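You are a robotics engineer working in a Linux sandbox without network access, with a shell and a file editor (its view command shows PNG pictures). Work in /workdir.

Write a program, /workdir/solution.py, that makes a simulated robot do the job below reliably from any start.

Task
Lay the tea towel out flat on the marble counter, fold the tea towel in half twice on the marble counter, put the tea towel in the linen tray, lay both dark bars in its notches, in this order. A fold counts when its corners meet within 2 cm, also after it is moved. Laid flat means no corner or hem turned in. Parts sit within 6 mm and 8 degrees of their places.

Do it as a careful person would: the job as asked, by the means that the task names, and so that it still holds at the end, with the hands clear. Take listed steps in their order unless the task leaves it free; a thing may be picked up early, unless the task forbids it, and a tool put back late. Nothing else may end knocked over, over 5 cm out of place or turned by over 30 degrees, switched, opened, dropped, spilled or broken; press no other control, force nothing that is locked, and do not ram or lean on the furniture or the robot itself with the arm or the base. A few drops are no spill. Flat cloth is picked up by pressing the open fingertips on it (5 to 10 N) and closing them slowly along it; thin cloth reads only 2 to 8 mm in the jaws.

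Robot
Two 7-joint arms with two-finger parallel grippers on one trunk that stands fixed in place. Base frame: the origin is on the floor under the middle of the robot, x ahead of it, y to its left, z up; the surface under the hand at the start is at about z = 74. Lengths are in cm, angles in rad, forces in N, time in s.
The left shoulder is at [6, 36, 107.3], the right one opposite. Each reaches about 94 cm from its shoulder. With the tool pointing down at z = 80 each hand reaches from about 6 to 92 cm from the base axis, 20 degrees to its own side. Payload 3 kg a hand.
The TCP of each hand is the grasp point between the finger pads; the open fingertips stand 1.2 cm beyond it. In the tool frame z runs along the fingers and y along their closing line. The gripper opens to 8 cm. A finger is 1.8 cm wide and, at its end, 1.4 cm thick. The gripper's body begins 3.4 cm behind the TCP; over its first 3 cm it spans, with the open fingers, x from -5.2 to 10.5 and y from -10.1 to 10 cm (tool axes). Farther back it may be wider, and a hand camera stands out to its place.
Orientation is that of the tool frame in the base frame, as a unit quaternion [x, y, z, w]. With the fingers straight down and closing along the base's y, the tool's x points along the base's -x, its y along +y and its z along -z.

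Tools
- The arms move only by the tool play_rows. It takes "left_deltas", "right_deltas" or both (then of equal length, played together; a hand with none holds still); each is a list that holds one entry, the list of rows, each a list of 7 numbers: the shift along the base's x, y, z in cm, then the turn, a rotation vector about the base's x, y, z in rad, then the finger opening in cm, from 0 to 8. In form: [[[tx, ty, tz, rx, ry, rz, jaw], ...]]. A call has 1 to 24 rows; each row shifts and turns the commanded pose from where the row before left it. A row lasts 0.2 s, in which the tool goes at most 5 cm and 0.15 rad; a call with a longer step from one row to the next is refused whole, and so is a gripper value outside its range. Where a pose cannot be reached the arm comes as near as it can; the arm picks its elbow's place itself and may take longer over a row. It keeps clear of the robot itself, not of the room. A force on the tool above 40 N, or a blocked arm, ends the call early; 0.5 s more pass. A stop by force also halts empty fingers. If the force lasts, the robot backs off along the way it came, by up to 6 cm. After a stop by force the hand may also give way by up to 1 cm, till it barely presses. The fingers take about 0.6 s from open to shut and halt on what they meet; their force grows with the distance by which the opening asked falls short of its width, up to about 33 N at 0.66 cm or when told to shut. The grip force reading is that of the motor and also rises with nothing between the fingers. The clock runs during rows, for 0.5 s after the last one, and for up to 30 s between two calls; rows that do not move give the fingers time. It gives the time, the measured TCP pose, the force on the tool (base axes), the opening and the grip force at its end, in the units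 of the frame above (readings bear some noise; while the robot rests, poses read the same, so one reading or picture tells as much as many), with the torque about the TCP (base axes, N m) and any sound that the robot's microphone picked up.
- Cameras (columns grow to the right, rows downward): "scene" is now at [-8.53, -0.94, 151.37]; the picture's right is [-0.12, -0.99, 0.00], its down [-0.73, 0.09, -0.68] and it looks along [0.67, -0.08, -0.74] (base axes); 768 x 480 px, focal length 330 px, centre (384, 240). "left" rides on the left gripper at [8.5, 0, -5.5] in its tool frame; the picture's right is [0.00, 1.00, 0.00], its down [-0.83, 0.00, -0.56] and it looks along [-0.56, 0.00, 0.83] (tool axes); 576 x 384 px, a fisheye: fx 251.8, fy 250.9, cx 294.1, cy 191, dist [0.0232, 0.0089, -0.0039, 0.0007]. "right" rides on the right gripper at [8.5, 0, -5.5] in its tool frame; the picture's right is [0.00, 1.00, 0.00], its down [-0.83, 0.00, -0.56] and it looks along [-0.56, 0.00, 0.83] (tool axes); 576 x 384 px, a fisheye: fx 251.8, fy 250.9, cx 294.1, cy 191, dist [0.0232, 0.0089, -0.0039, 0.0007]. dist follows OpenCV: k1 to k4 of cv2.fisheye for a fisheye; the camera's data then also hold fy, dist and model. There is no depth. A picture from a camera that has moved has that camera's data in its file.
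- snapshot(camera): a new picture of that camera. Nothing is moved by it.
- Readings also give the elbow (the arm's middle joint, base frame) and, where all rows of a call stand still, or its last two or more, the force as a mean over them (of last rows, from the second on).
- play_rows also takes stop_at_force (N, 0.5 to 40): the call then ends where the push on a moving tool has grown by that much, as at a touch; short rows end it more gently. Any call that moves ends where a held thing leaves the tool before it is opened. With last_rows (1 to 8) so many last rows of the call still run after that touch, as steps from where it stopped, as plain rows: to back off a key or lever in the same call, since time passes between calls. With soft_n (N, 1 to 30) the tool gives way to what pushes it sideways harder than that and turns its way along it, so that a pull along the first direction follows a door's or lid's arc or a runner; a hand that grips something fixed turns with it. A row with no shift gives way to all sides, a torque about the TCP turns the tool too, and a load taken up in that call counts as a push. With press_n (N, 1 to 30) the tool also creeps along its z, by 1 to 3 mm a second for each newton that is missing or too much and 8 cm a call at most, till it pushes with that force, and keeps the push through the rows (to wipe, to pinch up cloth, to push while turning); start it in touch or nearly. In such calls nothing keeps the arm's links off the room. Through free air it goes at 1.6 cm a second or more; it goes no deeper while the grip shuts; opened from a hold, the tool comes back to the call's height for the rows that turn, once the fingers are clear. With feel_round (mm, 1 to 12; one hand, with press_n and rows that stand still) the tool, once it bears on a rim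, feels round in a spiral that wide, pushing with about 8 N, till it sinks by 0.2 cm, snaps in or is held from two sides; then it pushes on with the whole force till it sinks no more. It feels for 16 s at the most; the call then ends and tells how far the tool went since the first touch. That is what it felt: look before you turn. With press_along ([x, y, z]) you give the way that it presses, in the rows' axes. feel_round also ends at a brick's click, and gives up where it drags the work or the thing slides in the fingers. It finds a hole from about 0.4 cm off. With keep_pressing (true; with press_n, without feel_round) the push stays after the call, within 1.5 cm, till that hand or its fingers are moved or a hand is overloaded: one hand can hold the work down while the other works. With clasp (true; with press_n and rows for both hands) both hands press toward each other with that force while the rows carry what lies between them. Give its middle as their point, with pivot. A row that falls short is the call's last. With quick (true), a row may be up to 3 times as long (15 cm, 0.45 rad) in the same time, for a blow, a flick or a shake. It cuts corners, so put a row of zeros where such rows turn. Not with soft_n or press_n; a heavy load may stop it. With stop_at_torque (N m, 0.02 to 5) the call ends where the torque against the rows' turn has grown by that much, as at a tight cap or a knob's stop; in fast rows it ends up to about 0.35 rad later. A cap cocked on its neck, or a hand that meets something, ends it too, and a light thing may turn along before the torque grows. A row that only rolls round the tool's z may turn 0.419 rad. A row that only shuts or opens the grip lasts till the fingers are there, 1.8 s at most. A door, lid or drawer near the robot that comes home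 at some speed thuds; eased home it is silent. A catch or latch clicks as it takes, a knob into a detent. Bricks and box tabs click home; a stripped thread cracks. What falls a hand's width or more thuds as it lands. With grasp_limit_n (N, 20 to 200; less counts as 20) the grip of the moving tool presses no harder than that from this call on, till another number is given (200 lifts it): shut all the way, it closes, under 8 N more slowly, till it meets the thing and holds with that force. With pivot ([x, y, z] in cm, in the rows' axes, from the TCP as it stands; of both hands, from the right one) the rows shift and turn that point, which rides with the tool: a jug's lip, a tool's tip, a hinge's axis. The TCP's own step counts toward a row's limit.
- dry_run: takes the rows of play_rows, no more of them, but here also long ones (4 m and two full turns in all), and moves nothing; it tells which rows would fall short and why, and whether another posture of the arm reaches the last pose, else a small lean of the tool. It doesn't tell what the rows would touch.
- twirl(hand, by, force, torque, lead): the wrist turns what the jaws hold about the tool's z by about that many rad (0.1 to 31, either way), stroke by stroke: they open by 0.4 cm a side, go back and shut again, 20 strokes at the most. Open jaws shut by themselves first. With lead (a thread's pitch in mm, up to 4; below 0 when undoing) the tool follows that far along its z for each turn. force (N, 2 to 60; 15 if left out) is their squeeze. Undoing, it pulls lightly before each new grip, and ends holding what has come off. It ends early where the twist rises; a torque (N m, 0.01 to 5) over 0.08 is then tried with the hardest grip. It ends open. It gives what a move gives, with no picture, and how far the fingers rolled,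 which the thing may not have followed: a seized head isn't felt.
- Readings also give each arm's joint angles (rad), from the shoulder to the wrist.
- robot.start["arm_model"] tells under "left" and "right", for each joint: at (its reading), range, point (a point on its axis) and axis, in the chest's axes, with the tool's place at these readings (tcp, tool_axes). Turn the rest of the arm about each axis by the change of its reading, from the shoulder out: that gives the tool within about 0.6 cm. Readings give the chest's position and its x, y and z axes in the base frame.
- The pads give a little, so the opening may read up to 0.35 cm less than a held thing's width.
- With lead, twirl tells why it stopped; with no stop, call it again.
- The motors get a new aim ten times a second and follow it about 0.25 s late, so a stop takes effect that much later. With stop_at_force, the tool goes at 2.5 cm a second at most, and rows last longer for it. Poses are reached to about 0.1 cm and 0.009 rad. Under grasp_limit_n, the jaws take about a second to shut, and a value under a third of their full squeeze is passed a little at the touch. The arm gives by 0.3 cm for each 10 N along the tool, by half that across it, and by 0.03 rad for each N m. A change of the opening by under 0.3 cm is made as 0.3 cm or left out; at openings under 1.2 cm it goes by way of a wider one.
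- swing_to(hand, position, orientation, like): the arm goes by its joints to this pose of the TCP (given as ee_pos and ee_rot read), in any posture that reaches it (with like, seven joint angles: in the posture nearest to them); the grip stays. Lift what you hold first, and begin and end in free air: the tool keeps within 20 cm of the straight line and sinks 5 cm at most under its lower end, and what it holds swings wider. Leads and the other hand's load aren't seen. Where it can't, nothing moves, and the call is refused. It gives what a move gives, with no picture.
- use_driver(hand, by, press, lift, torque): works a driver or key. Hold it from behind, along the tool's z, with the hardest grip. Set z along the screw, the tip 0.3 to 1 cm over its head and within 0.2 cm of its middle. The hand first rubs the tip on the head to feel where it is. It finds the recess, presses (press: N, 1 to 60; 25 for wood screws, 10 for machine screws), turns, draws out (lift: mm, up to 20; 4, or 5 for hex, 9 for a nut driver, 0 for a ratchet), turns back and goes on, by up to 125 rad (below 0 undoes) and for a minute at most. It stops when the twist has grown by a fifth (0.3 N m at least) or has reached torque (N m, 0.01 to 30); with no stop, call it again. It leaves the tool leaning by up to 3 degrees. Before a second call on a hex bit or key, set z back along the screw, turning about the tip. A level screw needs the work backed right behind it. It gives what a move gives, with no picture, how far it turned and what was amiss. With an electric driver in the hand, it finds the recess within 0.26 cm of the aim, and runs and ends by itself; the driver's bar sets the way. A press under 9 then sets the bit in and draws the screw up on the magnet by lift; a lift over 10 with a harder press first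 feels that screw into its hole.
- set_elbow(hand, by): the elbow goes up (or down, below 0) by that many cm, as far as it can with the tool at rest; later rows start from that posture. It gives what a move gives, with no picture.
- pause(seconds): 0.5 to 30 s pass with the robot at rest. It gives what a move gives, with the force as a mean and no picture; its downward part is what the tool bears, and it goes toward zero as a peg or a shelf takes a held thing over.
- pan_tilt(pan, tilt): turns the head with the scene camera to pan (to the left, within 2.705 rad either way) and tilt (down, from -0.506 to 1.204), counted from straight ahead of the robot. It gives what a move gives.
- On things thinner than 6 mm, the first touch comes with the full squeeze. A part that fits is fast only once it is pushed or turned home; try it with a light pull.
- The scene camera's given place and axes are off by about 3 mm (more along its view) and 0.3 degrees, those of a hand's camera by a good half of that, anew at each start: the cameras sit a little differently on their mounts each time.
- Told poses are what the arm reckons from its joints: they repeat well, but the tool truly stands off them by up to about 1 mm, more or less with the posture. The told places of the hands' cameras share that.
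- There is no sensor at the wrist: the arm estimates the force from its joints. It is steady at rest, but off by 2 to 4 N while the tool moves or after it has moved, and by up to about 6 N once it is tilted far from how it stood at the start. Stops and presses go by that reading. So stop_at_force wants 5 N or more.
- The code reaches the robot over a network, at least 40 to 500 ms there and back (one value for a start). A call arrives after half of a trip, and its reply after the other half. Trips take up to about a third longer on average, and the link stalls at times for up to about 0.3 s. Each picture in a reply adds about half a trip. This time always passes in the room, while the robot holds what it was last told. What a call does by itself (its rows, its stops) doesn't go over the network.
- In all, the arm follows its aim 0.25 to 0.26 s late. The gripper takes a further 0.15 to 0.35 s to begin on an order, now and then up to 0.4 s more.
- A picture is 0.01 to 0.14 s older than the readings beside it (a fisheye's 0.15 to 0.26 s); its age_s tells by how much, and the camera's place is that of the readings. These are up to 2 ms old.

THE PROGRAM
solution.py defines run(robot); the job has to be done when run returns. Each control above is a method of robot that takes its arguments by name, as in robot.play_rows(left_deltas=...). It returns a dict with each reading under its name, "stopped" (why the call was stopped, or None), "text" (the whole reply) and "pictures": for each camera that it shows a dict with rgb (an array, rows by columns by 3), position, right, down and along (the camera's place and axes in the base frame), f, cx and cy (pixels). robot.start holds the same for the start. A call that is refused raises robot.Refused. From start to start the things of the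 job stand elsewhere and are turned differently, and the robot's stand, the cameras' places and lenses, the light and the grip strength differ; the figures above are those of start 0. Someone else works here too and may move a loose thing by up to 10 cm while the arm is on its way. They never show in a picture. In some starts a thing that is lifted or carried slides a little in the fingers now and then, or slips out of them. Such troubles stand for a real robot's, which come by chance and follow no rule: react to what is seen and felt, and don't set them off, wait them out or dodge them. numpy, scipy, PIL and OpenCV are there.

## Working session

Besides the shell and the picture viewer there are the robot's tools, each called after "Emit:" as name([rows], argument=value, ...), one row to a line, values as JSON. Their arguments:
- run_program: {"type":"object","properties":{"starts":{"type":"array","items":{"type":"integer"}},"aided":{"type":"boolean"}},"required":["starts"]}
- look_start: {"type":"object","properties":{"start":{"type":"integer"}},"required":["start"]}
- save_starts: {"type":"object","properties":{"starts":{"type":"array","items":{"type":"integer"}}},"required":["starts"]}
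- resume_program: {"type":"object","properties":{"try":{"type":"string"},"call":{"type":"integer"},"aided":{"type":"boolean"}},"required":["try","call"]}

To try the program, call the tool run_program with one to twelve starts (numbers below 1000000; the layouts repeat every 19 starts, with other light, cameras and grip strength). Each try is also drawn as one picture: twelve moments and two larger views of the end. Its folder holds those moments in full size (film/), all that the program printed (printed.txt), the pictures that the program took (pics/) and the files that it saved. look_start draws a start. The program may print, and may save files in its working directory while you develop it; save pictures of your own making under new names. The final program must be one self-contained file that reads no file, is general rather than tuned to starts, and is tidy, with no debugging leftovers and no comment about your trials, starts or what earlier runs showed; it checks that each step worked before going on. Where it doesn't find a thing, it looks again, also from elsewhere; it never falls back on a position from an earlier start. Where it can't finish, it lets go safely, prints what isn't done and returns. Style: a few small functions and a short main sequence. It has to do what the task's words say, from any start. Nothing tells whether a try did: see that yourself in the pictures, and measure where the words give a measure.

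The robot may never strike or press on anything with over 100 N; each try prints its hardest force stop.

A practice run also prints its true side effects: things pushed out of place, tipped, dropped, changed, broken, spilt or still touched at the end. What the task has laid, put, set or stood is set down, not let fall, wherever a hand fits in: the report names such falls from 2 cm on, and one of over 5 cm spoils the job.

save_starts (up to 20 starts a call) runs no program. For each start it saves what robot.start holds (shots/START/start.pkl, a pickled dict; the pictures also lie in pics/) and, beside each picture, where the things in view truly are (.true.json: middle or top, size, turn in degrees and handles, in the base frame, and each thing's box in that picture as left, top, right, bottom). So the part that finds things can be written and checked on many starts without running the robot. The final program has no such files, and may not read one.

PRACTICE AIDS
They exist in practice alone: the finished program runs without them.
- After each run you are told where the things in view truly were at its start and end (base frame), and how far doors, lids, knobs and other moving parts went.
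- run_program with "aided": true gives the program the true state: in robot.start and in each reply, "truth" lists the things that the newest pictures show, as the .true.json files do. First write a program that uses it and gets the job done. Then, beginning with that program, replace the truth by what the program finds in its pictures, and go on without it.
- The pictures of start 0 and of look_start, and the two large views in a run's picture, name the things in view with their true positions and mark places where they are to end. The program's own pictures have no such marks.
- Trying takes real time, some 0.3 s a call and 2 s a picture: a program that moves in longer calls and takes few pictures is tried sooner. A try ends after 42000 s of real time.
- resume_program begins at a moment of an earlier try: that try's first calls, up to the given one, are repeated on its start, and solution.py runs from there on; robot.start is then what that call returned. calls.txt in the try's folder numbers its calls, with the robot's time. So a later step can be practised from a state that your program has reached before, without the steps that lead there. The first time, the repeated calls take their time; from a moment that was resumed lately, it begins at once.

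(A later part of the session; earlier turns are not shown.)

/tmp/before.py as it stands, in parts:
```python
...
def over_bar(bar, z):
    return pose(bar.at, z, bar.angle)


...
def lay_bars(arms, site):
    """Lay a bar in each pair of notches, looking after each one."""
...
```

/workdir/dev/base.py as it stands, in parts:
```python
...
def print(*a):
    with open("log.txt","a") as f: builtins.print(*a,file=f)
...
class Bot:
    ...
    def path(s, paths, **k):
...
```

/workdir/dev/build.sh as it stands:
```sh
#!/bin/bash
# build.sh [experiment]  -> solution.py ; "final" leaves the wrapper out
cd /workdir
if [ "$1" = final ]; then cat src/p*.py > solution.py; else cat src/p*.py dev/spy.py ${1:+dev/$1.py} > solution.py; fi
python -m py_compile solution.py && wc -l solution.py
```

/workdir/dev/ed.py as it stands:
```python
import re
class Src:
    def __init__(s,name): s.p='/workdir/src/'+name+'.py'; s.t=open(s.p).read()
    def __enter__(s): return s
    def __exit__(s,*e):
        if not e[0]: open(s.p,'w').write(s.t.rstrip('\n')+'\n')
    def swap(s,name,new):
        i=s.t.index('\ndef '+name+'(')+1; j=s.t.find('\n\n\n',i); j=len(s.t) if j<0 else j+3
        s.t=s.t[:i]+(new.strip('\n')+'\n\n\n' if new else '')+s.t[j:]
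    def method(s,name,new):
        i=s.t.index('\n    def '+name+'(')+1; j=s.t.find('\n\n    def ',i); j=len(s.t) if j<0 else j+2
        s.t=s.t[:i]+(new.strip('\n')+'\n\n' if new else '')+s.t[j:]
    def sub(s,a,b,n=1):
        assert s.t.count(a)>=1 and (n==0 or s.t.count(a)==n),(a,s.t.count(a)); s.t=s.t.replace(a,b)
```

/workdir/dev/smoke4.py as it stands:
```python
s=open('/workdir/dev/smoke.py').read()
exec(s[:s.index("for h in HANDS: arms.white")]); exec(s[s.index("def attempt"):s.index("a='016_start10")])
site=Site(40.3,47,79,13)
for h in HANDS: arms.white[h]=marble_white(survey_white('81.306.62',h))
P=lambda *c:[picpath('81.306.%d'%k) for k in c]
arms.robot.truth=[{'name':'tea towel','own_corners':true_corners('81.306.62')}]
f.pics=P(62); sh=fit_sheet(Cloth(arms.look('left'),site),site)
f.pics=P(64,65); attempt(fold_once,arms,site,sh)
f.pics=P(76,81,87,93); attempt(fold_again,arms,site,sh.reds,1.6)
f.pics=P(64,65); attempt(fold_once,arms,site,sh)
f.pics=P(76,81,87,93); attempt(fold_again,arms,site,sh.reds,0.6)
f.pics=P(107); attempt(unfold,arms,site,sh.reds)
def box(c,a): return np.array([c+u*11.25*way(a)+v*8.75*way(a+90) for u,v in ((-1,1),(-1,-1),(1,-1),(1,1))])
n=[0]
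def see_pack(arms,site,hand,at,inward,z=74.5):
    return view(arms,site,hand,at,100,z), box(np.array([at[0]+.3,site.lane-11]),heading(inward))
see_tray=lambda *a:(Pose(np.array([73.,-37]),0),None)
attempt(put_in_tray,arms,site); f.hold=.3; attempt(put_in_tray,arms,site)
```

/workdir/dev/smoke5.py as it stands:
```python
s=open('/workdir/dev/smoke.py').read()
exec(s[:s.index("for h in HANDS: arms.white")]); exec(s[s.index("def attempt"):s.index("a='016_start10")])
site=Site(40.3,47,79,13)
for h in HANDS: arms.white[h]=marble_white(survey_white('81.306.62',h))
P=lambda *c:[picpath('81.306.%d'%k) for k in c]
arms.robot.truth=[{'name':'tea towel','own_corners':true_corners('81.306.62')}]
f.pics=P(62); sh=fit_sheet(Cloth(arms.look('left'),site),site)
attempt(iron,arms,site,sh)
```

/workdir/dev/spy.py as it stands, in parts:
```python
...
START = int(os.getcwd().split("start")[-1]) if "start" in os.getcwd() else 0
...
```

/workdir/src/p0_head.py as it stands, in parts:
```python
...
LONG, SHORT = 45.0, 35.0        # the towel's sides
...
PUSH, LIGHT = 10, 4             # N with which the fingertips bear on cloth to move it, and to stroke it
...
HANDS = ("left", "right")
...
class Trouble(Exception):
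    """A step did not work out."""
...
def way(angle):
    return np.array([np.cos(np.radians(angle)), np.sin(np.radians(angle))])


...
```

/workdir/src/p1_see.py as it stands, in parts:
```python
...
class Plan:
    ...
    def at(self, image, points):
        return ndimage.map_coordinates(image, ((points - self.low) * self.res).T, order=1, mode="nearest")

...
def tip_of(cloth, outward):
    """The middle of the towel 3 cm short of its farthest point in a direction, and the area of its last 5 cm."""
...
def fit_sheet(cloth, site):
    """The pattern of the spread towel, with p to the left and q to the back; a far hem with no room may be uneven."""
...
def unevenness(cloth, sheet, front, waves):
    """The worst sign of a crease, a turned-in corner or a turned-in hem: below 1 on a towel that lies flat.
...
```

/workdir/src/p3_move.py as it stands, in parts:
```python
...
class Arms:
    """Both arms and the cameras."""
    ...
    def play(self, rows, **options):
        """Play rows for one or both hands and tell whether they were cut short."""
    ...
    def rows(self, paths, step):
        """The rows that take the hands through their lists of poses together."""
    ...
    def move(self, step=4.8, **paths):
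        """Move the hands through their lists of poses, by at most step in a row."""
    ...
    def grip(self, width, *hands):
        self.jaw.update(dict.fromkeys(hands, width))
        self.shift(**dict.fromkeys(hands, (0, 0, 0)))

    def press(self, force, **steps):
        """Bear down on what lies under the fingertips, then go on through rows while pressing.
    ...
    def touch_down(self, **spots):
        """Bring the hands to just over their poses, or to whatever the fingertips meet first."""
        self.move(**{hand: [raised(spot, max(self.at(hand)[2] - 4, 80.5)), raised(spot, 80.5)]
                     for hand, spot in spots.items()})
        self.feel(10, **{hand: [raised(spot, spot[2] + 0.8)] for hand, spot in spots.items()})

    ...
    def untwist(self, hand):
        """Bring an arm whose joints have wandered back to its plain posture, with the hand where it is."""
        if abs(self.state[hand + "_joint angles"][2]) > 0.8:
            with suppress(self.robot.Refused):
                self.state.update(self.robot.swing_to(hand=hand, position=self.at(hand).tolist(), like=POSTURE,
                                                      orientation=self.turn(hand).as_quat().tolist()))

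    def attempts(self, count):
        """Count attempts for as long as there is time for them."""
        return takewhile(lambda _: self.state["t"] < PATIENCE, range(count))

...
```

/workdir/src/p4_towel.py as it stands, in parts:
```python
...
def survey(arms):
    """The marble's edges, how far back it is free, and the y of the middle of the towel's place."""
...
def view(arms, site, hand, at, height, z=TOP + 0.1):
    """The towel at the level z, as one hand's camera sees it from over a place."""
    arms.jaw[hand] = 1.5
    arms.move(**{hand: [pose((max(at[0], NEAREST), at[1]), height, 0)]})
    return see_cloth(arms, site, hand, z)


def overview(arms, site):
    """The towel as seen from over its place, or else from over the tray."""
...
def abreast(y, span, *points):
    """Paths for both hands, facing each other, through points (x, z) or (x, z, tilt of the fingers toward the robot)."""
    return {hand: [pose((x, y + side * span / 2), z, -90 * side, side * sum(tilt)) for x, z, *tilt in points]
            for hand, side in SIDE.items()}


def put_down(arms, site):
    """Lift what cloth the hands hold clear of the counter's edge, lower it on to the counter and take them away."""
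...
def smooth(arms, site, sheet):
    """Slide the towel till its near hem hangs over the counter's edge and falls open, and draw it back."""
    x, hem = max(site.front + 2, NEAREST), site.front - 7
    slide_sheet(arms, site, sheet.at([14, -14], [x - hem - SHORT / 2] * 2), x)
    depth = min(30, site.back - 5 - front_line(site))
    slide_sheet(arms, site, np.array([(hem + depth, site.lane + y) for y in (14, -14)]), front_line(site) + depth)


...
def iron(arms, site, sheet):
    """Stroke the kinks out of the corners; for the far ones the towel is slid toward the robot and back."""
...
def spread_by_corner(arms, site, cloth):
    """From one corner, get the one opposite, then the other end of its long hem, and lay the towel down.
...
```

```bash
cd /workdir && cat src/p1_see.py
```

```text
# ---------------------------------------------------------------- seeing

def project(pic, points):
    """Pixel columns and rows of base-frame points."""
    d = points - np.asarray(pic["position"])
    x, y, z = d @ pic["right"], d @ pic["down"], d @ pic["along"]
    r = np.maximum(np.hypot(x, y), 1e-9)
    t = np.arctan2(r, z)
    if "dist" in pic:
        t = t * (1 + sum(k * t ** (2 * i + 2) for i, k in enumerate(pic["dist"])))
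    else:
        t = np.tan(np.minimum(t, 1.5))
    return pic["cx"] + pic["f"] * t * x / r, pic["cy"] + pic.get("fy", pic["f"]) * t * y / r


def marble_white(rgb):
    """The log colour of the marble: the brightest large part of a picture."""
    rgb = cv2.blur(rgb.astype("f"), (5, 5))[:260].reshape(-1, 3)
    rgb = rgb[rgb.max(1) < 250]
    least = rgb.min(1)
    return np.log(np.median(rgb[least > np.percentile(least, 88)], 0) + 2)


def balanced(pic, white):
    """The picture with its log colours against the marble's."""
    return {**pic, "log": (np.log(cv2.GaussianBlur(pic["rgb"].astype("f"), (0, 0), 0.6) + 2) - white).astype("f")}


def colours(pic, points):
    """Brightness, redness and yellowness at a grid of points, and which of them are in view."""
    u, v = project(pic, points)
    r, g, b = np.moveaxis(cv2.remap(pic["log"], u.astype("f"), v.astype("f"), cv2.INTER_LINEAR), -1, 0)
    rows, cols = pic["log"].shape[:2]
    seen = (u > 1) & (u < cols - 2) & (v > 1) & (v < rows - 2)
    if "dist" in pic:
        seen &= (np.hypot(u - pic["cx"], v - pic["cy"]) < 280) & (v < 325)
    return g, r - g, g - b, seen


class Plan:
    """A picture laid out on a level plane, with rows along x and columns along y."""

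    def __init__(self, pic, low, high, z=TOP + 0.1, res=5):
        self.low, self.res = np.array(low, float), res
        self.x, self.y = np.meshgrid(*[np.arange(a, b, 1 / res) for a, b in zip(low, high)], indexing="ij")
        points = np.stack([self.x, self.y, np.full_like(self.x, z)], -1)
        self.light, self.red, self.yellow, self.seen = colours(pic, points)

    def at(self, image, points):
        return ndimage.map_coordinates(image, ((points - self.low) * self.res).T, order=1, mode="nearest")

    def points(self, mask):
        return np.stack([self.x[mask], self.y[mask]], -1)

    def grown(self, mask, width):
        n = int(width * self.res) | 1
        return cv2.dilate(mask.astype("u1"), cv2.getStructuringElement(cv2.MORPH_ELLIPSE, (n, n))) > 0

    def opened(self, mask, width):
        return self.grown(~self.grown(~mask, width), width)

    def closed(self, mask, width):
        return ~self.opened(~mask, width)


def largest(mask):
    labels, count = ndimage.label(mask)
    return labels == 1 + np.argmax(np.bincount(labels.ravel(), minlength=2)[1:]) if count else mask


class Cloth(Plan):
    """A plan of the towel: tone runs from 0 (no cloth) to 1 (red check), mask is its outline."""

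    def __init__(self, pic, counter, z=TOP + 0.1):
        super().__init__(pic, (counter.front - 10, counter.left - 110), (counter.front + 50, counter.left + 6), z)
        beside = (self.x < counter.front + 0.3) | (self.y > counter.left - 0.3)
        checks = self.opened((self.red > 0.55) & (self.yellow < 0.25) & self.seen & ~beside, 0.5)
        near = self.grown(largest(self.grown(checks, 5)), 4.5)
        tint = self.red + 0.8 * self.yellow
        marble = (self.seen & ~near & ~beside & (np.abs(tint) < 0.15) & (self.light > -1.2)).astype("f")
        spread = lambda image: cv2.GaussianBlur(image, (0, 0), 4 * self.res)
        tint = tint - spread(tint * marble) / (spread(marble) + 1e-4)
        self.tone = (np.log1p(np.clip(tint, 0, 1) / 0.1) / np.log1p(10)).astype("f")
        dull = self.light + self.red < np.where(beside, -0.5, -1.0)
        other = ((self.yellow > np.where(beside, 0.14, 0.2)) | dull) & (self.red < 0.7)
        self.tone[~self.seen | ~near | self.opened(other, 0.3)] = 0
        body = self.opened((self.tone > 0.36) & (self.red > self.yellow) & ~beside, 0.5)
        self.mask = ndimage.binary_fill_holes(largest(self.opened(self.closed(body, 2.4), 1.0)))


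def check_pattern(p, q, reds, firsts=(1.32, 1.615)):
    """The tone at p along the long hem and q along the short hem from a corner.

    reds tells for both hems whether the first stripe across them is a red one.
    """
    a, b = [0.5 + (0.5 - red) * np.tanh(2.7 * np.sin(np.pi * (np.maximum(s, 0.5) - first) / STRIPE))
            for s, red, first in zip((p, q), reds, firsts)]
    inside = (1 + np.tanh(p / 0.2)) * (1 + np.tanh(q / 0.2)) / 4
    return inside * np.minimum(0.22 + 0.3 * (a + b) + 0.4 * a * b, 1)


def corner_weight(p, q):
    """How much each spot round a corner counts: most of all the bare marble next to it."""
    edge = np.minimum(p, q)
    weight = (edge > -2) * (np.maximum(p, q) < 5.2) * np.exp(-(p * p + q * q) / 25) * np.where(edge < -0.3, 2, 1)
    return weight / weight.sum()


Corner = namedtuple("Corner", "at long short misfit")


def fit_corner(cloth, at, long, short, reds):
    """Refine a corner's place and the directions of its hems against the check pattern."""
    p, q = np.mgrid[-1.9:5.2:0.25, -1.9:5.2:0.25].reshape(2, -1)
    model, weight = check_pattern(p, q, reds), corner_weight(p, q)
    spots = lambda s: s[:2] + np.outer(p, s[2:4]) + np.outer(q, s[4:])

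    def residual(s):
        error = cloth.at(cloth.tone, spots(s)) - model
        stretch = [np.hypot(*s[2:4]) - 1, np.hypot(*s[4:]) - 1, 0.15 * s[2:4] @ s[4:]]
        return np.r_[np.sqrt(weight) * (error - np.clip(weight @ error, -0.1, 0.1)), 0.3 * np.array(stretch)]

    s = least_squares(residual, np.r_[at, long, short], x_scale=[1, 1, .2, .2, .2, .2], max_nfev=25).x
    unseen = weight @ (1 - cloth.at(cloth.seen.astype("f"), spots(s)))
    return Corner(s[:2], unit(s[2:4]), unit(s[4:]), np.linalg.norm(residual(s)) + 0.3 * unseen)


def find_corners(cloth, limit):
    """The towel's corners that lie open on the marble, the clearest first."""
    offsets = np.moveaxis(np.mgrid[-7:7.01:2 / cloth.res, -7:7.01:2 / cloth.res], 0, -1)
    small = cv2.GaussianBlur(cloth.tone, (0, 0), 1)[::2, ::2]
    blur = lambda image, kernel: cv2.filter2D(image, -1, kernel.astype("f"), borderType=cv2.BORDER_CONSTANT)
    hems = [np.array([way(a), way(a + span)]) for a in range(0, 360, 10) for span in (78, 98)]
    fits = []
    for reds in product((0, 1), repeat=2):
        errors = []
        for hem in hems:
            p, q = np.moveaxis(offsets @ np.linalg.inv(hem), -1, 0)
            model, weight = check_pattern(p, q, reds, (1.47, 1.47)), corner_weight(p, q)
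            errors.append(blur(small ** 2, weight) - 2 * blur(small, weight * model) + (weight * model ** 2).sum())
        error, best = np.min(errors, 0), np.argmin(errors, 0)
        dips = np.argwhere((error == ndimage.minimum_filter(error, 5)) & (error < 0.035))
        for dip in sorted(dips, key=lambda d: error[tuple(d)])[:4]:
            at, (u, v) = cloth.low + dip * 2 / cloth.res, hems[best[tuple(dip)]]
            fits += [fit_corner(cloth, at, u, v, reds), fit_corner(cloth, at, v, u, reds[::-1])]
    corners = []
    for fit in sorted(fits, key=lambda c: c.misfit):
        if fit.misfit < limit and all(np.linalg.norm(fit.at - c.at) > 4 for c in corners):
            corners.append(fit)
    return corners


def lies_on_top(cloth, corner):
    """Whether the checks run on unbroken along a corner's long hem, as they do where no other layer covers it."""
    def follow(reds):
        shape, misfits = np.r_[corner.at, corner.long, corner.short, np.zeros(4)], []
        for reach in range(6, 19, 3):
            p, q = np.mgrid[0.3:reach:0.3, 0.3:5:0.3].reshape(2, -1)
            model, basis = check_pattern(p, q, reds), np.c_[p ** 0, p, q, p * p / 100, p * q / 100]

            def residual(s):
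                error = cloth.at(cloth.tone, basis @ s.reshape(5, 2)) - model
                stretch = np.array([np.hypot(*s[2:4]), np.hypot(*s[4:6])]) - 1
                return np.r_[(error - error.mean()) / np.sqrt(p.size), 0.3 * stretch, 0.02 * s[6:]]

            shape = least_squares(residual, shape, x_scale=[1, 1, .1, .1, .2, .2, 1, 1, 1, 1], max_nfev=15).x
            misfits.append(np.linalg.norm(residual(shape)))
        return misfits

    return min(map(follow, product((0, 1), repeat=2)))[-1] < 0.115


def tip_of(cloth, outward):
    """The middle of the towel 3 cm short of its farthest point in a direction, and the area of its last 5 cm."""
    points = cloth.points(cloth.opened(cloth.mask, 2))
    depth = (points @ outward).max() - points @ outward
    band = points[np.abs(depth - 3) < 1]
    aside = np.abs((band - points[depth.argmin()]) @ left_of(outward))
    return band[aside < aside.min() + 6].mean(0), (depth < 5).sum() / cloth.res ** 2


def outermost(cloth):
    """How far the folded towel's layers reach toward the robot and to the right, at that corner."""
    points = cloth.points(cloth.mask)
    return np.percentile(points[np.linalg.norm(points - points[points.sum(1).argmin()], axis=1) < 6], 1, axis=0)


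def outline(cloth, beyond=0.0):
    """The towel's corners, from straight lines along its four sides where they lie past x = beyond."""
    body = cloth.closed(cloth.mask, 6)
    rim = cloth.points(body & cloth.grown(~body, 0.6))
    box, lines = cv2.boxPoints(cv2.minAreaRect(rim.astype("f"))), []
    for a, b in zip(box, np.roll(box, -1, 0)):
        along, across = ((rim - (a + b) / 2) @ v for v in (unit(b - a), left_of(unit(b - a))))
        side = rim[(np.abs(along) < np.linalg.norm(b - a) / 2 - 2) & (np.abs(across) < 3.5) & (rim[:, 0] > beyond)]
        if len(side) < 10:
            raise Trouble("the towel is out of shape")
        u, v, x, y = cv2.fitLine(side.astype("f"), cv2.DIST_L1, 0, 0.01, 0.001).ravel()
        lines.append([-v, u, v * x - u * y])
    meets = np.cross(lines, np.roll(lines, 1, 0)).astype(float)
    return meets[:, :2] / meets[:, 2:]


def in_order(quad, ahead):
    """A quadrangle's near left, near right, far right and far left corner, as seen looking along ahead."""
    ways = np.array([way(heading(ahead) + turn) for turn in (135, -135, -45, 45)])
    return quad[np.argmax(ways @ np.array([unit(corner - quad.mean(0)) for corner in quad]).T, 1)]


def sides(quad):
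    return np.linalg.norm(quad - np.roll(quad, -1, 0), axis=1)


def check_size(quad, length, width, slack):
    if (np.abs(sides(quad) - [length, width] * 2).reshape(2, 2) > slack).any():
        raise Trouble("the towel is out of shape")
    return quad


Sheet = namedtuple("Sheet", "at misfit flaw reds")


def whole_pattern(p, q, reds):
    """The tone at p along the towel's length and q along its width from its middle."""
    a, b = [0.5 + (0.5 - red) * np.tanh(2.7 * np.sin(np.pi * s / STRIPE)) for s, red in zip((p, q), reds)]
    inside = (1 + np.tanh((LONG / 2 - np.abs(p)) / 0.2)) * (1 + np.tanh((SHORT / 2 - np.abs(q)) / 0.2)) / 4
    return inside * np.minimum(0.22 + 0.3 * (a + b) + 0.4 * a * b, 1)


def fit_checks(cloth, guess, p, q, reds=None, front=0.0, back=np.inf):
    """Bend a grid of the towel's check pattern, from guessed places, on to the cloth between two values of x.

    The result gives the places of the pattern's points, the mean and the worst misfit, and which stripes are red.
    """
    terms = lambda p, q: np.polynomial.legendre.legvander2d(np.divide(p, LONG / 2), np.divide(q, SHORT / 2), (6, 5))
    basis, orders = terms(p, q).reshape(p.size, -1), np.add.outer(range(7), range(6)).ravel()

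    def refine(shape, reds, order, blur):
        tone = cv2.GaussianBlur(cloth.tone, (0, 0), blur * cloth.res)
        model = ndimage.gaussian_filter(whole_pattern(p, q, reds), blur / 0.4).ravel()
        slopes = np.gradient(tone, 1 / cloth.res)
        stiffness = np.tile(np.where(orders > order, 1e6, 1 + orders ** 2 / 4), 2)
        for _ in range(12):
            spots = basis @ shape
            on_top = spots[:, 0] > front
            error = (model - cloth.at(tone, spots)) * on_top
            slope = np.hstack([basis * (cloth.at(s, spots) * on_top)[:, None] for s in slopes])
            shape = shape + np.linalg.solve(slope.T @ slope + np.diag(stiffness), slope.T @ error).reshape(2, -1).T
        return error.std(), shape, reds, (error * (spots[:, 0] < back)).reshape(p.shape)

    start = np.linalg.lstsq(basis, guess(p.ravel(), q.ravel()), rcond=None)[0]
    fit = min((refine(start, these, 2, 0.5) for these in ([reds] if reds else product((0, 1), repeat=2))),
              key=lambda f: f[0])
    for order, blur in ((4, 0.5), (11, 0.2)):
        fit = refine(fit[1], fit[2], order, blur)
    misfit, shape, reds, error = fit
    flaw = np.sqrt(ndimage.gaussian_filter(error ** 2, 1.5).max())
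    return Sheet(lambda p, q: (terms(p, q) @ shape).squeeze(), misfit, flaw, reds)


def even(middle, ways):
    """The places of a pattern that lies evenly, with the towel's middle at a place and p and q along two ways."""
    return lambda p, q: middle + np.c_[p, q] @ np.array(ways)


def fit_sheet(cloth, site):
    """The pattern of the spread towel, with p to the left and q to the back; a far hem with no room may be uneven."""
    quad = check_size(in_order(outline(cloth), way(0)), LONG, SHORT, 7)
    back, room = lengthwise(quad), site.back - site.front - SHORT + 1.5
    guess = even(np.average(quad, 0, (1, 1, 3, 3)) - SHORT / 4 * back, [(quad[3] - quad[2]) / LONG, back])
    return fit_checks(cloth, guess, *np.mgrid[-23.2:23.3:0.4, -18.2:18.3:0.4], None,
                      site.front + 0.6, site.back + 2 * room)


def fit_end(cloth, sheet, side):
    """The pattern along the spread towel's left (1) or right (-1) hem, refined in a close picture."""
    p, q = np.mgrid[13:23.3:0.4, -12:12.1:0.4]
    return fit_checks(cloth, sheet.at, side * p, q, sheet.reds)


def lengthwise(quad):
    """The way from a quadrangle's near side to its far one."""
    return unit(quad[2:].sum(0) - quad[:2].sum(0))


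def fit_pack(cloth, quad):
    """The pattern of the twice folded towel's top layer, with p and q toward its near left corner."""
    ways = np.array([-lengthwise(quad), left_of(lengthwise(quad))])
    return fit_checks(cloth, even(quad.mean(0) - (LONG / 4, SHORT / 4) @ ways, ways), *np.mgrid[2:21.7:0.4, 2:16.5:0.4])


def fit_top(cloth, reds, outer):
    """The pattern of the twice folded towel's top layer, next to the outermost point of its open corner."""
    guess = even(outer + (SHORT / 2 + 0.4, LONG / 2 + 0.6), [way(-90), way(180)])
    return fit_checks(cloth, guess, *np.mgrid[13:22:0.4, 9:17:0.4], reds)


def fit_flap(cloth, reds):
    """The pattern of the once folded towel's top layer."""
    quad = check_size(in_order(outline(cloth), way(0)), LONG, SHORT / 2, 4)
    guess = even(quad[2:].mean(0), [unit(quad[3] - quad[2]), lengthwise(quad)])
    return fit_checks(cloth, guess, *np.mgrid[-21.7:21.8:0.4, -15.5:-3:0.4], reds)


def inset_corners(inset):
    """The p and q of the near left, near right, far right and far left corner, so far inside of both hems."""
    return np.array([1, -1, -1, 1]) * (LONG / 2 - inset), np.array([-1, -1, 1, 1]) * (SHORT / 2 - inset)


def sheet_corners(sheet, inset=0.0):
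    return sheet.at(*inset_corners(inset))


def skew(sheet):
    """How far the far hem lies to the left of the near one."""
    near_left, near_right, far_right, far_left = sheet_corners(sheet)
    excess = np.linalg.norm(near_right - far_left) - np.linalg.norm(near_left - far_right)
    return excess * np.hypot(LONG, SHORT) / LONG / 2


def lacking_skew(sheet):
    """How much farther left the far hem belongs; the weave leans one way, and the stripes tell which face is up."""
    return SKEW[sheet.reds[0] == sheet.reds[1]] - skew(sheet)


def unevenness(cloth, sheet, front, waves):
    """The worst sign of a crease, a turned-in corner or a turned-in hem: below 1 on a towel that lies flat.

    Each gentle wave that it is known to have may shorten its sides.
    """
    quad, tips = sheet_corners(sheet), 1.6 * sheet_corners(sheet, 3) - 0.6 * sheet_corners(sheet, 7)
    blunt = 6 * np.sqrt(2) - np.linalg.norm(quad - sheet_corners(sheet, 6), axis=1)
    bare = (1 - cloth.at(cloth.tone, tips) / whole_pattern(*inset_corners(0.6), sheet.reds)) * (tips[:, 0] > front)
    return max(sheet.flaw / 0.26, *blunt / 0.85, *bare / 0.7, *([LONG, SHORT] * 2 - sides(quad) - 0.8 * waves))
```

```bash
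cd /workdir && python - <<'E'
import sys; sys.path.insert(0,'dev')
from ed import Src
with Src('p3_move') as s:
    s.method('feel','''
    def feel(self, force, step=0.5, **paths):
        """Move slowly and tell whether a push of that force ended the move."""
        return self.play(self.rows(paths, step), stop_at_force=force)
''')
    s.sub('''    def pinch(self, width, **edges):''','''    def pin(self, hand, spot):
        """Hold the cloth down until this hand is moved again."""
        self.touch_down(**{hand: spot})
        self.play({hand: [[0] * 6 + [self.jaw[hand]]] * 10}, press_n=1.5 * PUSH, keep_pressing=True)

    def pinch(self, width, **edges):''')
with Src('p4_towel') as s:
    s.sub('''        arms.touch_down(**{other: hold})
        arms.press(1.5 * PUSH, **{other: []})
''','''        arms.pin(other, hold)
''')
    s.sub('at(23 * side, inset)','at(LONG / 2 * side, inset)')
    s.sub('''    arms.feel(8, **abreast(y, 51, (near, 106, tilt)))
''','''    arms.feel(8, **abreast(y, 51, (near, 106, tilt)))
    if not all(map(arms.holds, HANDS)):
        raise Trouble("a corner has slipped out")
''')
    s.sub('''            cloth = view(arms, site, "right", (site.front + 11, head - 42), 102)
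            if head - tip_of(cloth, way(-90))[0][1] < 19:
                break
            with suppress(Trouble):
                pinch_tip''','''            with suppress(Trouble):
                cloth = view(arms, site, "right", (site.front + 11, head - 42), 102)
                if head - tip_of(cloth, way(-90))[0][1] < 19:
                    break
                pinch_tip''')
    s.sub('''        uneven = sheet and unevenness(cloth, sheet, site.front + 0.5, pulls) > 1 + min(0.08 * done, 0.5) + 0.25 * squeezed
''','''        allowed = 1 + min(0.08 * done, 0.2) + 0.25 * (remedies > 1) + 0.25 * squeezed
        uneven = unevenness(cloth, sheet, site.front + 0.5, pulls) if sheet else np.inf
''')
    s.sub('''            if not sheet or sheet.misfit > 0.14 or (uneven and remedies > 1):''','''            if not sheet or sheet.misfit > 0.14 or (uneven > allowed and remedies > 1):''')
    s.sub('''            elif uneven:
                remedies, pulls = remedies + 1, 0
                smooth(arms, site, sheet)
''','''            elif uneven > allowed:
                remedies, pulls = remedies + 1, 0
                (iron if remedies > 1 and uneven < 2.5 else smooth)(arms, site, sheet)
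''')
with Src('p6_bars') as s:
    s.sub('if arms.feel(10, right=[spot]) and','if arms.feel(10, 0.3, right=[spot]) and')
    s.sub('''    arms.grip(0, "right")
    arms.move(right=[over_bar(bar, 88), over_bar(bar, 83)])
    touched = arms.feel(8, right=''','''    arms.grip(0.1, "right")
    arms.move(right=[over_bar(bar, 88), over_bar(bar, 83)])
    touched = arms.feel(8, 0.3, right=''')
E
sed -n '/^def spread(/,$p' src/p4_towel.py; ls runs | tail -30; cat dev/irq.py
```

```text
def spread(arms, site):
    """Lay the towel out flat, and give how it lies."""
    remedies = pulls = 0
    squeezed = max(front_line(site) + SHORT - site.back, 0)
    for done in arms.attempts(ROUNDS):
        cloth, sheet = overview(arms, site), None
        for hand in HANDS:
            arms.untwist(hand)
        with suppress(Trouble):
            sheet = fit_sheet(cloth, site)
        allowed = 1 + min(0.08 * done, 0.2) + 0.25 * (remedies > 1) + 0.25 * squeezed
        uneven = unevenness(cloth, sheet, site.front + 0.5, pulls) if sheet else np.inf
        try:
            if not sheet or sheet.misfit > 0.14 or (uneven > allowed and remedies > 1):
                remedies = pulls = 0
                spread_by_corner(arms, site, cloth)
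            elif uneven > allowed:
                remedies, pulls = remedies + 1, 0
                (iron if remedies > 1 and uneven < 2.5 else smooth)(arms, site, sheet)
            elif not in_place(site, sheet):
                square_up(arms, site, sheet)
            elif abs(lacking_skew(sheet)) > 0.5 and pulls < 2:
                pulls += 1
                unskew(arms, site, sheet, lacking_skew(sheet))
            else:
                return sheet
        except Trouble as trouble:
            print("Spreading the towel again:", trouble)
            put_down(arms, site)
    raise Trouble("the towel is not laid flat")
092_start557
092_start559
092_start561
092_start563
093_start549
094_start541
095_start571
095_start572
095_start573
095_start574
095_start575
095_start576
095_start577
095_start578
095_start579
095_start580
095_start581
095_start582
096_start1007
096_start1008
096_start1009
096_start1013
096_start1014
096_start1016
096_start1017
096_start1019
096_start1020
096_start1021
096_start1022
096_start1024
import sys,glob,re
for d in sorted(glob.glob(f'runs/{int(sys.argv[1]):03d}_start*')):
    print(d[5:]); acts=[]; t=''; call=0
    for l in open(d+'/log.txt'):
        w=l.split()
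        if l[0].isdigit():
            call=w[0]
            if w[1]!='[0]': t=w[1]
            for k in ('pinch_flap','pinch_tail','lay_flat','smooth','iron','unskew','square_up','fold_once','put_down'):
                if k in l and (not acts or acts[-1]!=k): acts.append(k)
            if 'STOP' in l and 'as much' not in l and 'as muc' not in l: acts.append('STOP@'+call)
        if l.startswith('**'): acts.append(l.strip()[:60])
        if l.startswith('   fit_sheet') and float(w[6])<.14:
            print('  ',call,t,' '.join(acts).replace('pinch_',''),'| U',w[2],'sk',w[4],'f',w[8],w[10],w[12]); acts=[]
    print('  ',' '.join(acts).replace('pinch_',''))
```

```bash
cd /workdir && cat runs/095_start576/printed.txt; tail -40 runs/095_start576/calls.txt | cut -c1-220; grep -h "lost what" runs/09*/printed.txt runs/09*/log.txt runs/08*/log.txt | sort | uniq -c
```

```text
Looking at the bars again: the right hand has lost what it held
The towel lies folded in the tray, under both bars.
131 273.8 s play_rows
132 276.3 s play_rows
133 277.6 s play_rows
134 278.9 s play_rows
135 282.2 s play_rows
136 284.4 s play_rows
137 285.7 s play_rows
138 287.0 s play_rows
139 289.9 s play_rows
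140 290.0 s snapshot
141 292.7 s play_rows
142 292.8 s snapshot
143 296.3 s play_rows
144 298.8 s play_rows
145 300.0 s play_rows
146 301.3 s play_rows
147 303.4 s play_rows
148 305.6 s play_rows
149 306.9 s play_rows
150 308.2 s play_rows
151 311.1 s play_rows
152 311.3 s snapshot
153 313.5 s play_rows
154 316.8 s play_rows
155 319.3 s play_rows
156 321.3 s play_rows
157 324.9 s play_rows
158 325.1 s snapshot
159 327.1 s play_rows
160 330.4 s play_rows
161 332.9 s play_rows
162 334.2 s play_rows
163 337.1 s play_rows
164 337.3 s snapshot
165 339.1 s play_rows
166 342.4 s play_rows
167 344.8 s play_rows
168 346.1 s play_rows
169 349.0 s play_rows
170 349.2 s snapshot
      1 Looking at the bars again: the right hand has lost what it held
```

```bash
cd /workdir && cat dev/b1.py; cat > dev/g6.py <<'E'
PATIENCE = 230
def trial(robot):
    global PATIENCE
    arms = Arms(robot)
    site = survey(arms)
    if START in (1028, 1030):
        lay_bars(arms, site)
    for done in arms.attempts(9):
        cloth, sheet = overview(arms, site), None
        for hand in HANDS: arms.untwist(hand)
        with suppress(Trouble): sheet = fit_sheet(cloth, site)
        try:
            if not sheet or sheet.misfit > 0.14:
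                PATIENCE = 300 if arms.state["t"] < 190 else 0
                if PATIENCE: spread_by_corner(arms, site, cloth)
            elif unevenness(cloth, sheet, site.front + .5, 0) > 2.3 and PATIENCE < 330:
                PATIENCE = 330; smooth(arms, site, sheet)
            else:
                iron(arms, site, sheet)
                fit_sheet(overview(arms, site), site)
                return
        except Trouble as t:
            print("Not done:", t); put_down(arms, site)
E
dev/build.sh g6 && python dev/smoke5.py && python dev/smoke4.py 2>&1 | tail -20; tail -5 /tmp/log.txt | cut -c1-200
```

```text
# bars alone, with pictures of the held bar
_feel = Arms.feel
def feel(self, force, **paths):
    if sys._getframe(1).f_code.co_name == "seat_bar": self.look("right"); self.look("scene")
    return _feel(self, force, **paths)
Arms.feel = feel
ROUNDS = 7
def trial(robot):
    arms = Arms(robot); site = survey(arms)
    arms.move(left=[parked(site, "left")])
    lay_bars(arms, site)
1603 solution.py
iron ok None
fold_once ok None
fold_again ok True
fold_once ok None
fold_again ok False
unfold ok None
put_in_tray ok None
put_in_tray Trouble the grip misses the corners
144 [242] attempt>put_in_tray>take_corners R[38.9,2.0,75.2] F[0,0,0] o1.4 Jr[0.2,0.1,0.1,2.0,-0.0,1.1,0.3]
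145 [242] attempt>put_in_tray>take_corners>grip>shift R[38.9,2.0,75.2] F[0,0,0] o0.3 Jr[0.2,0.1,0.1,2.0,-0.0,1.1,0.3]
146 [243] attempt>put_in_tray>take_corners>grip>shift R[38.9,2.0,75.2] F[0,0,0] o4.0 Jr[0.2,0.1,0.1,2.0,-0.0,1.1,0.3]
147 [244] attempt>put_in_tray>take_corners>move R[36.6,2.0,82.0] F[0,0,0] o4.0 Jr[0.2,0.1,0.1,2.0,-0.0,1.1,0.3]
148 [249] attempt>put_in_tray>take_corners>move R[50.3,-31.0,104.0] F[0,0,0] o4.0 Jr[0.2,0.1,0.1,2.0,-0.0,1.1,0.3]
```

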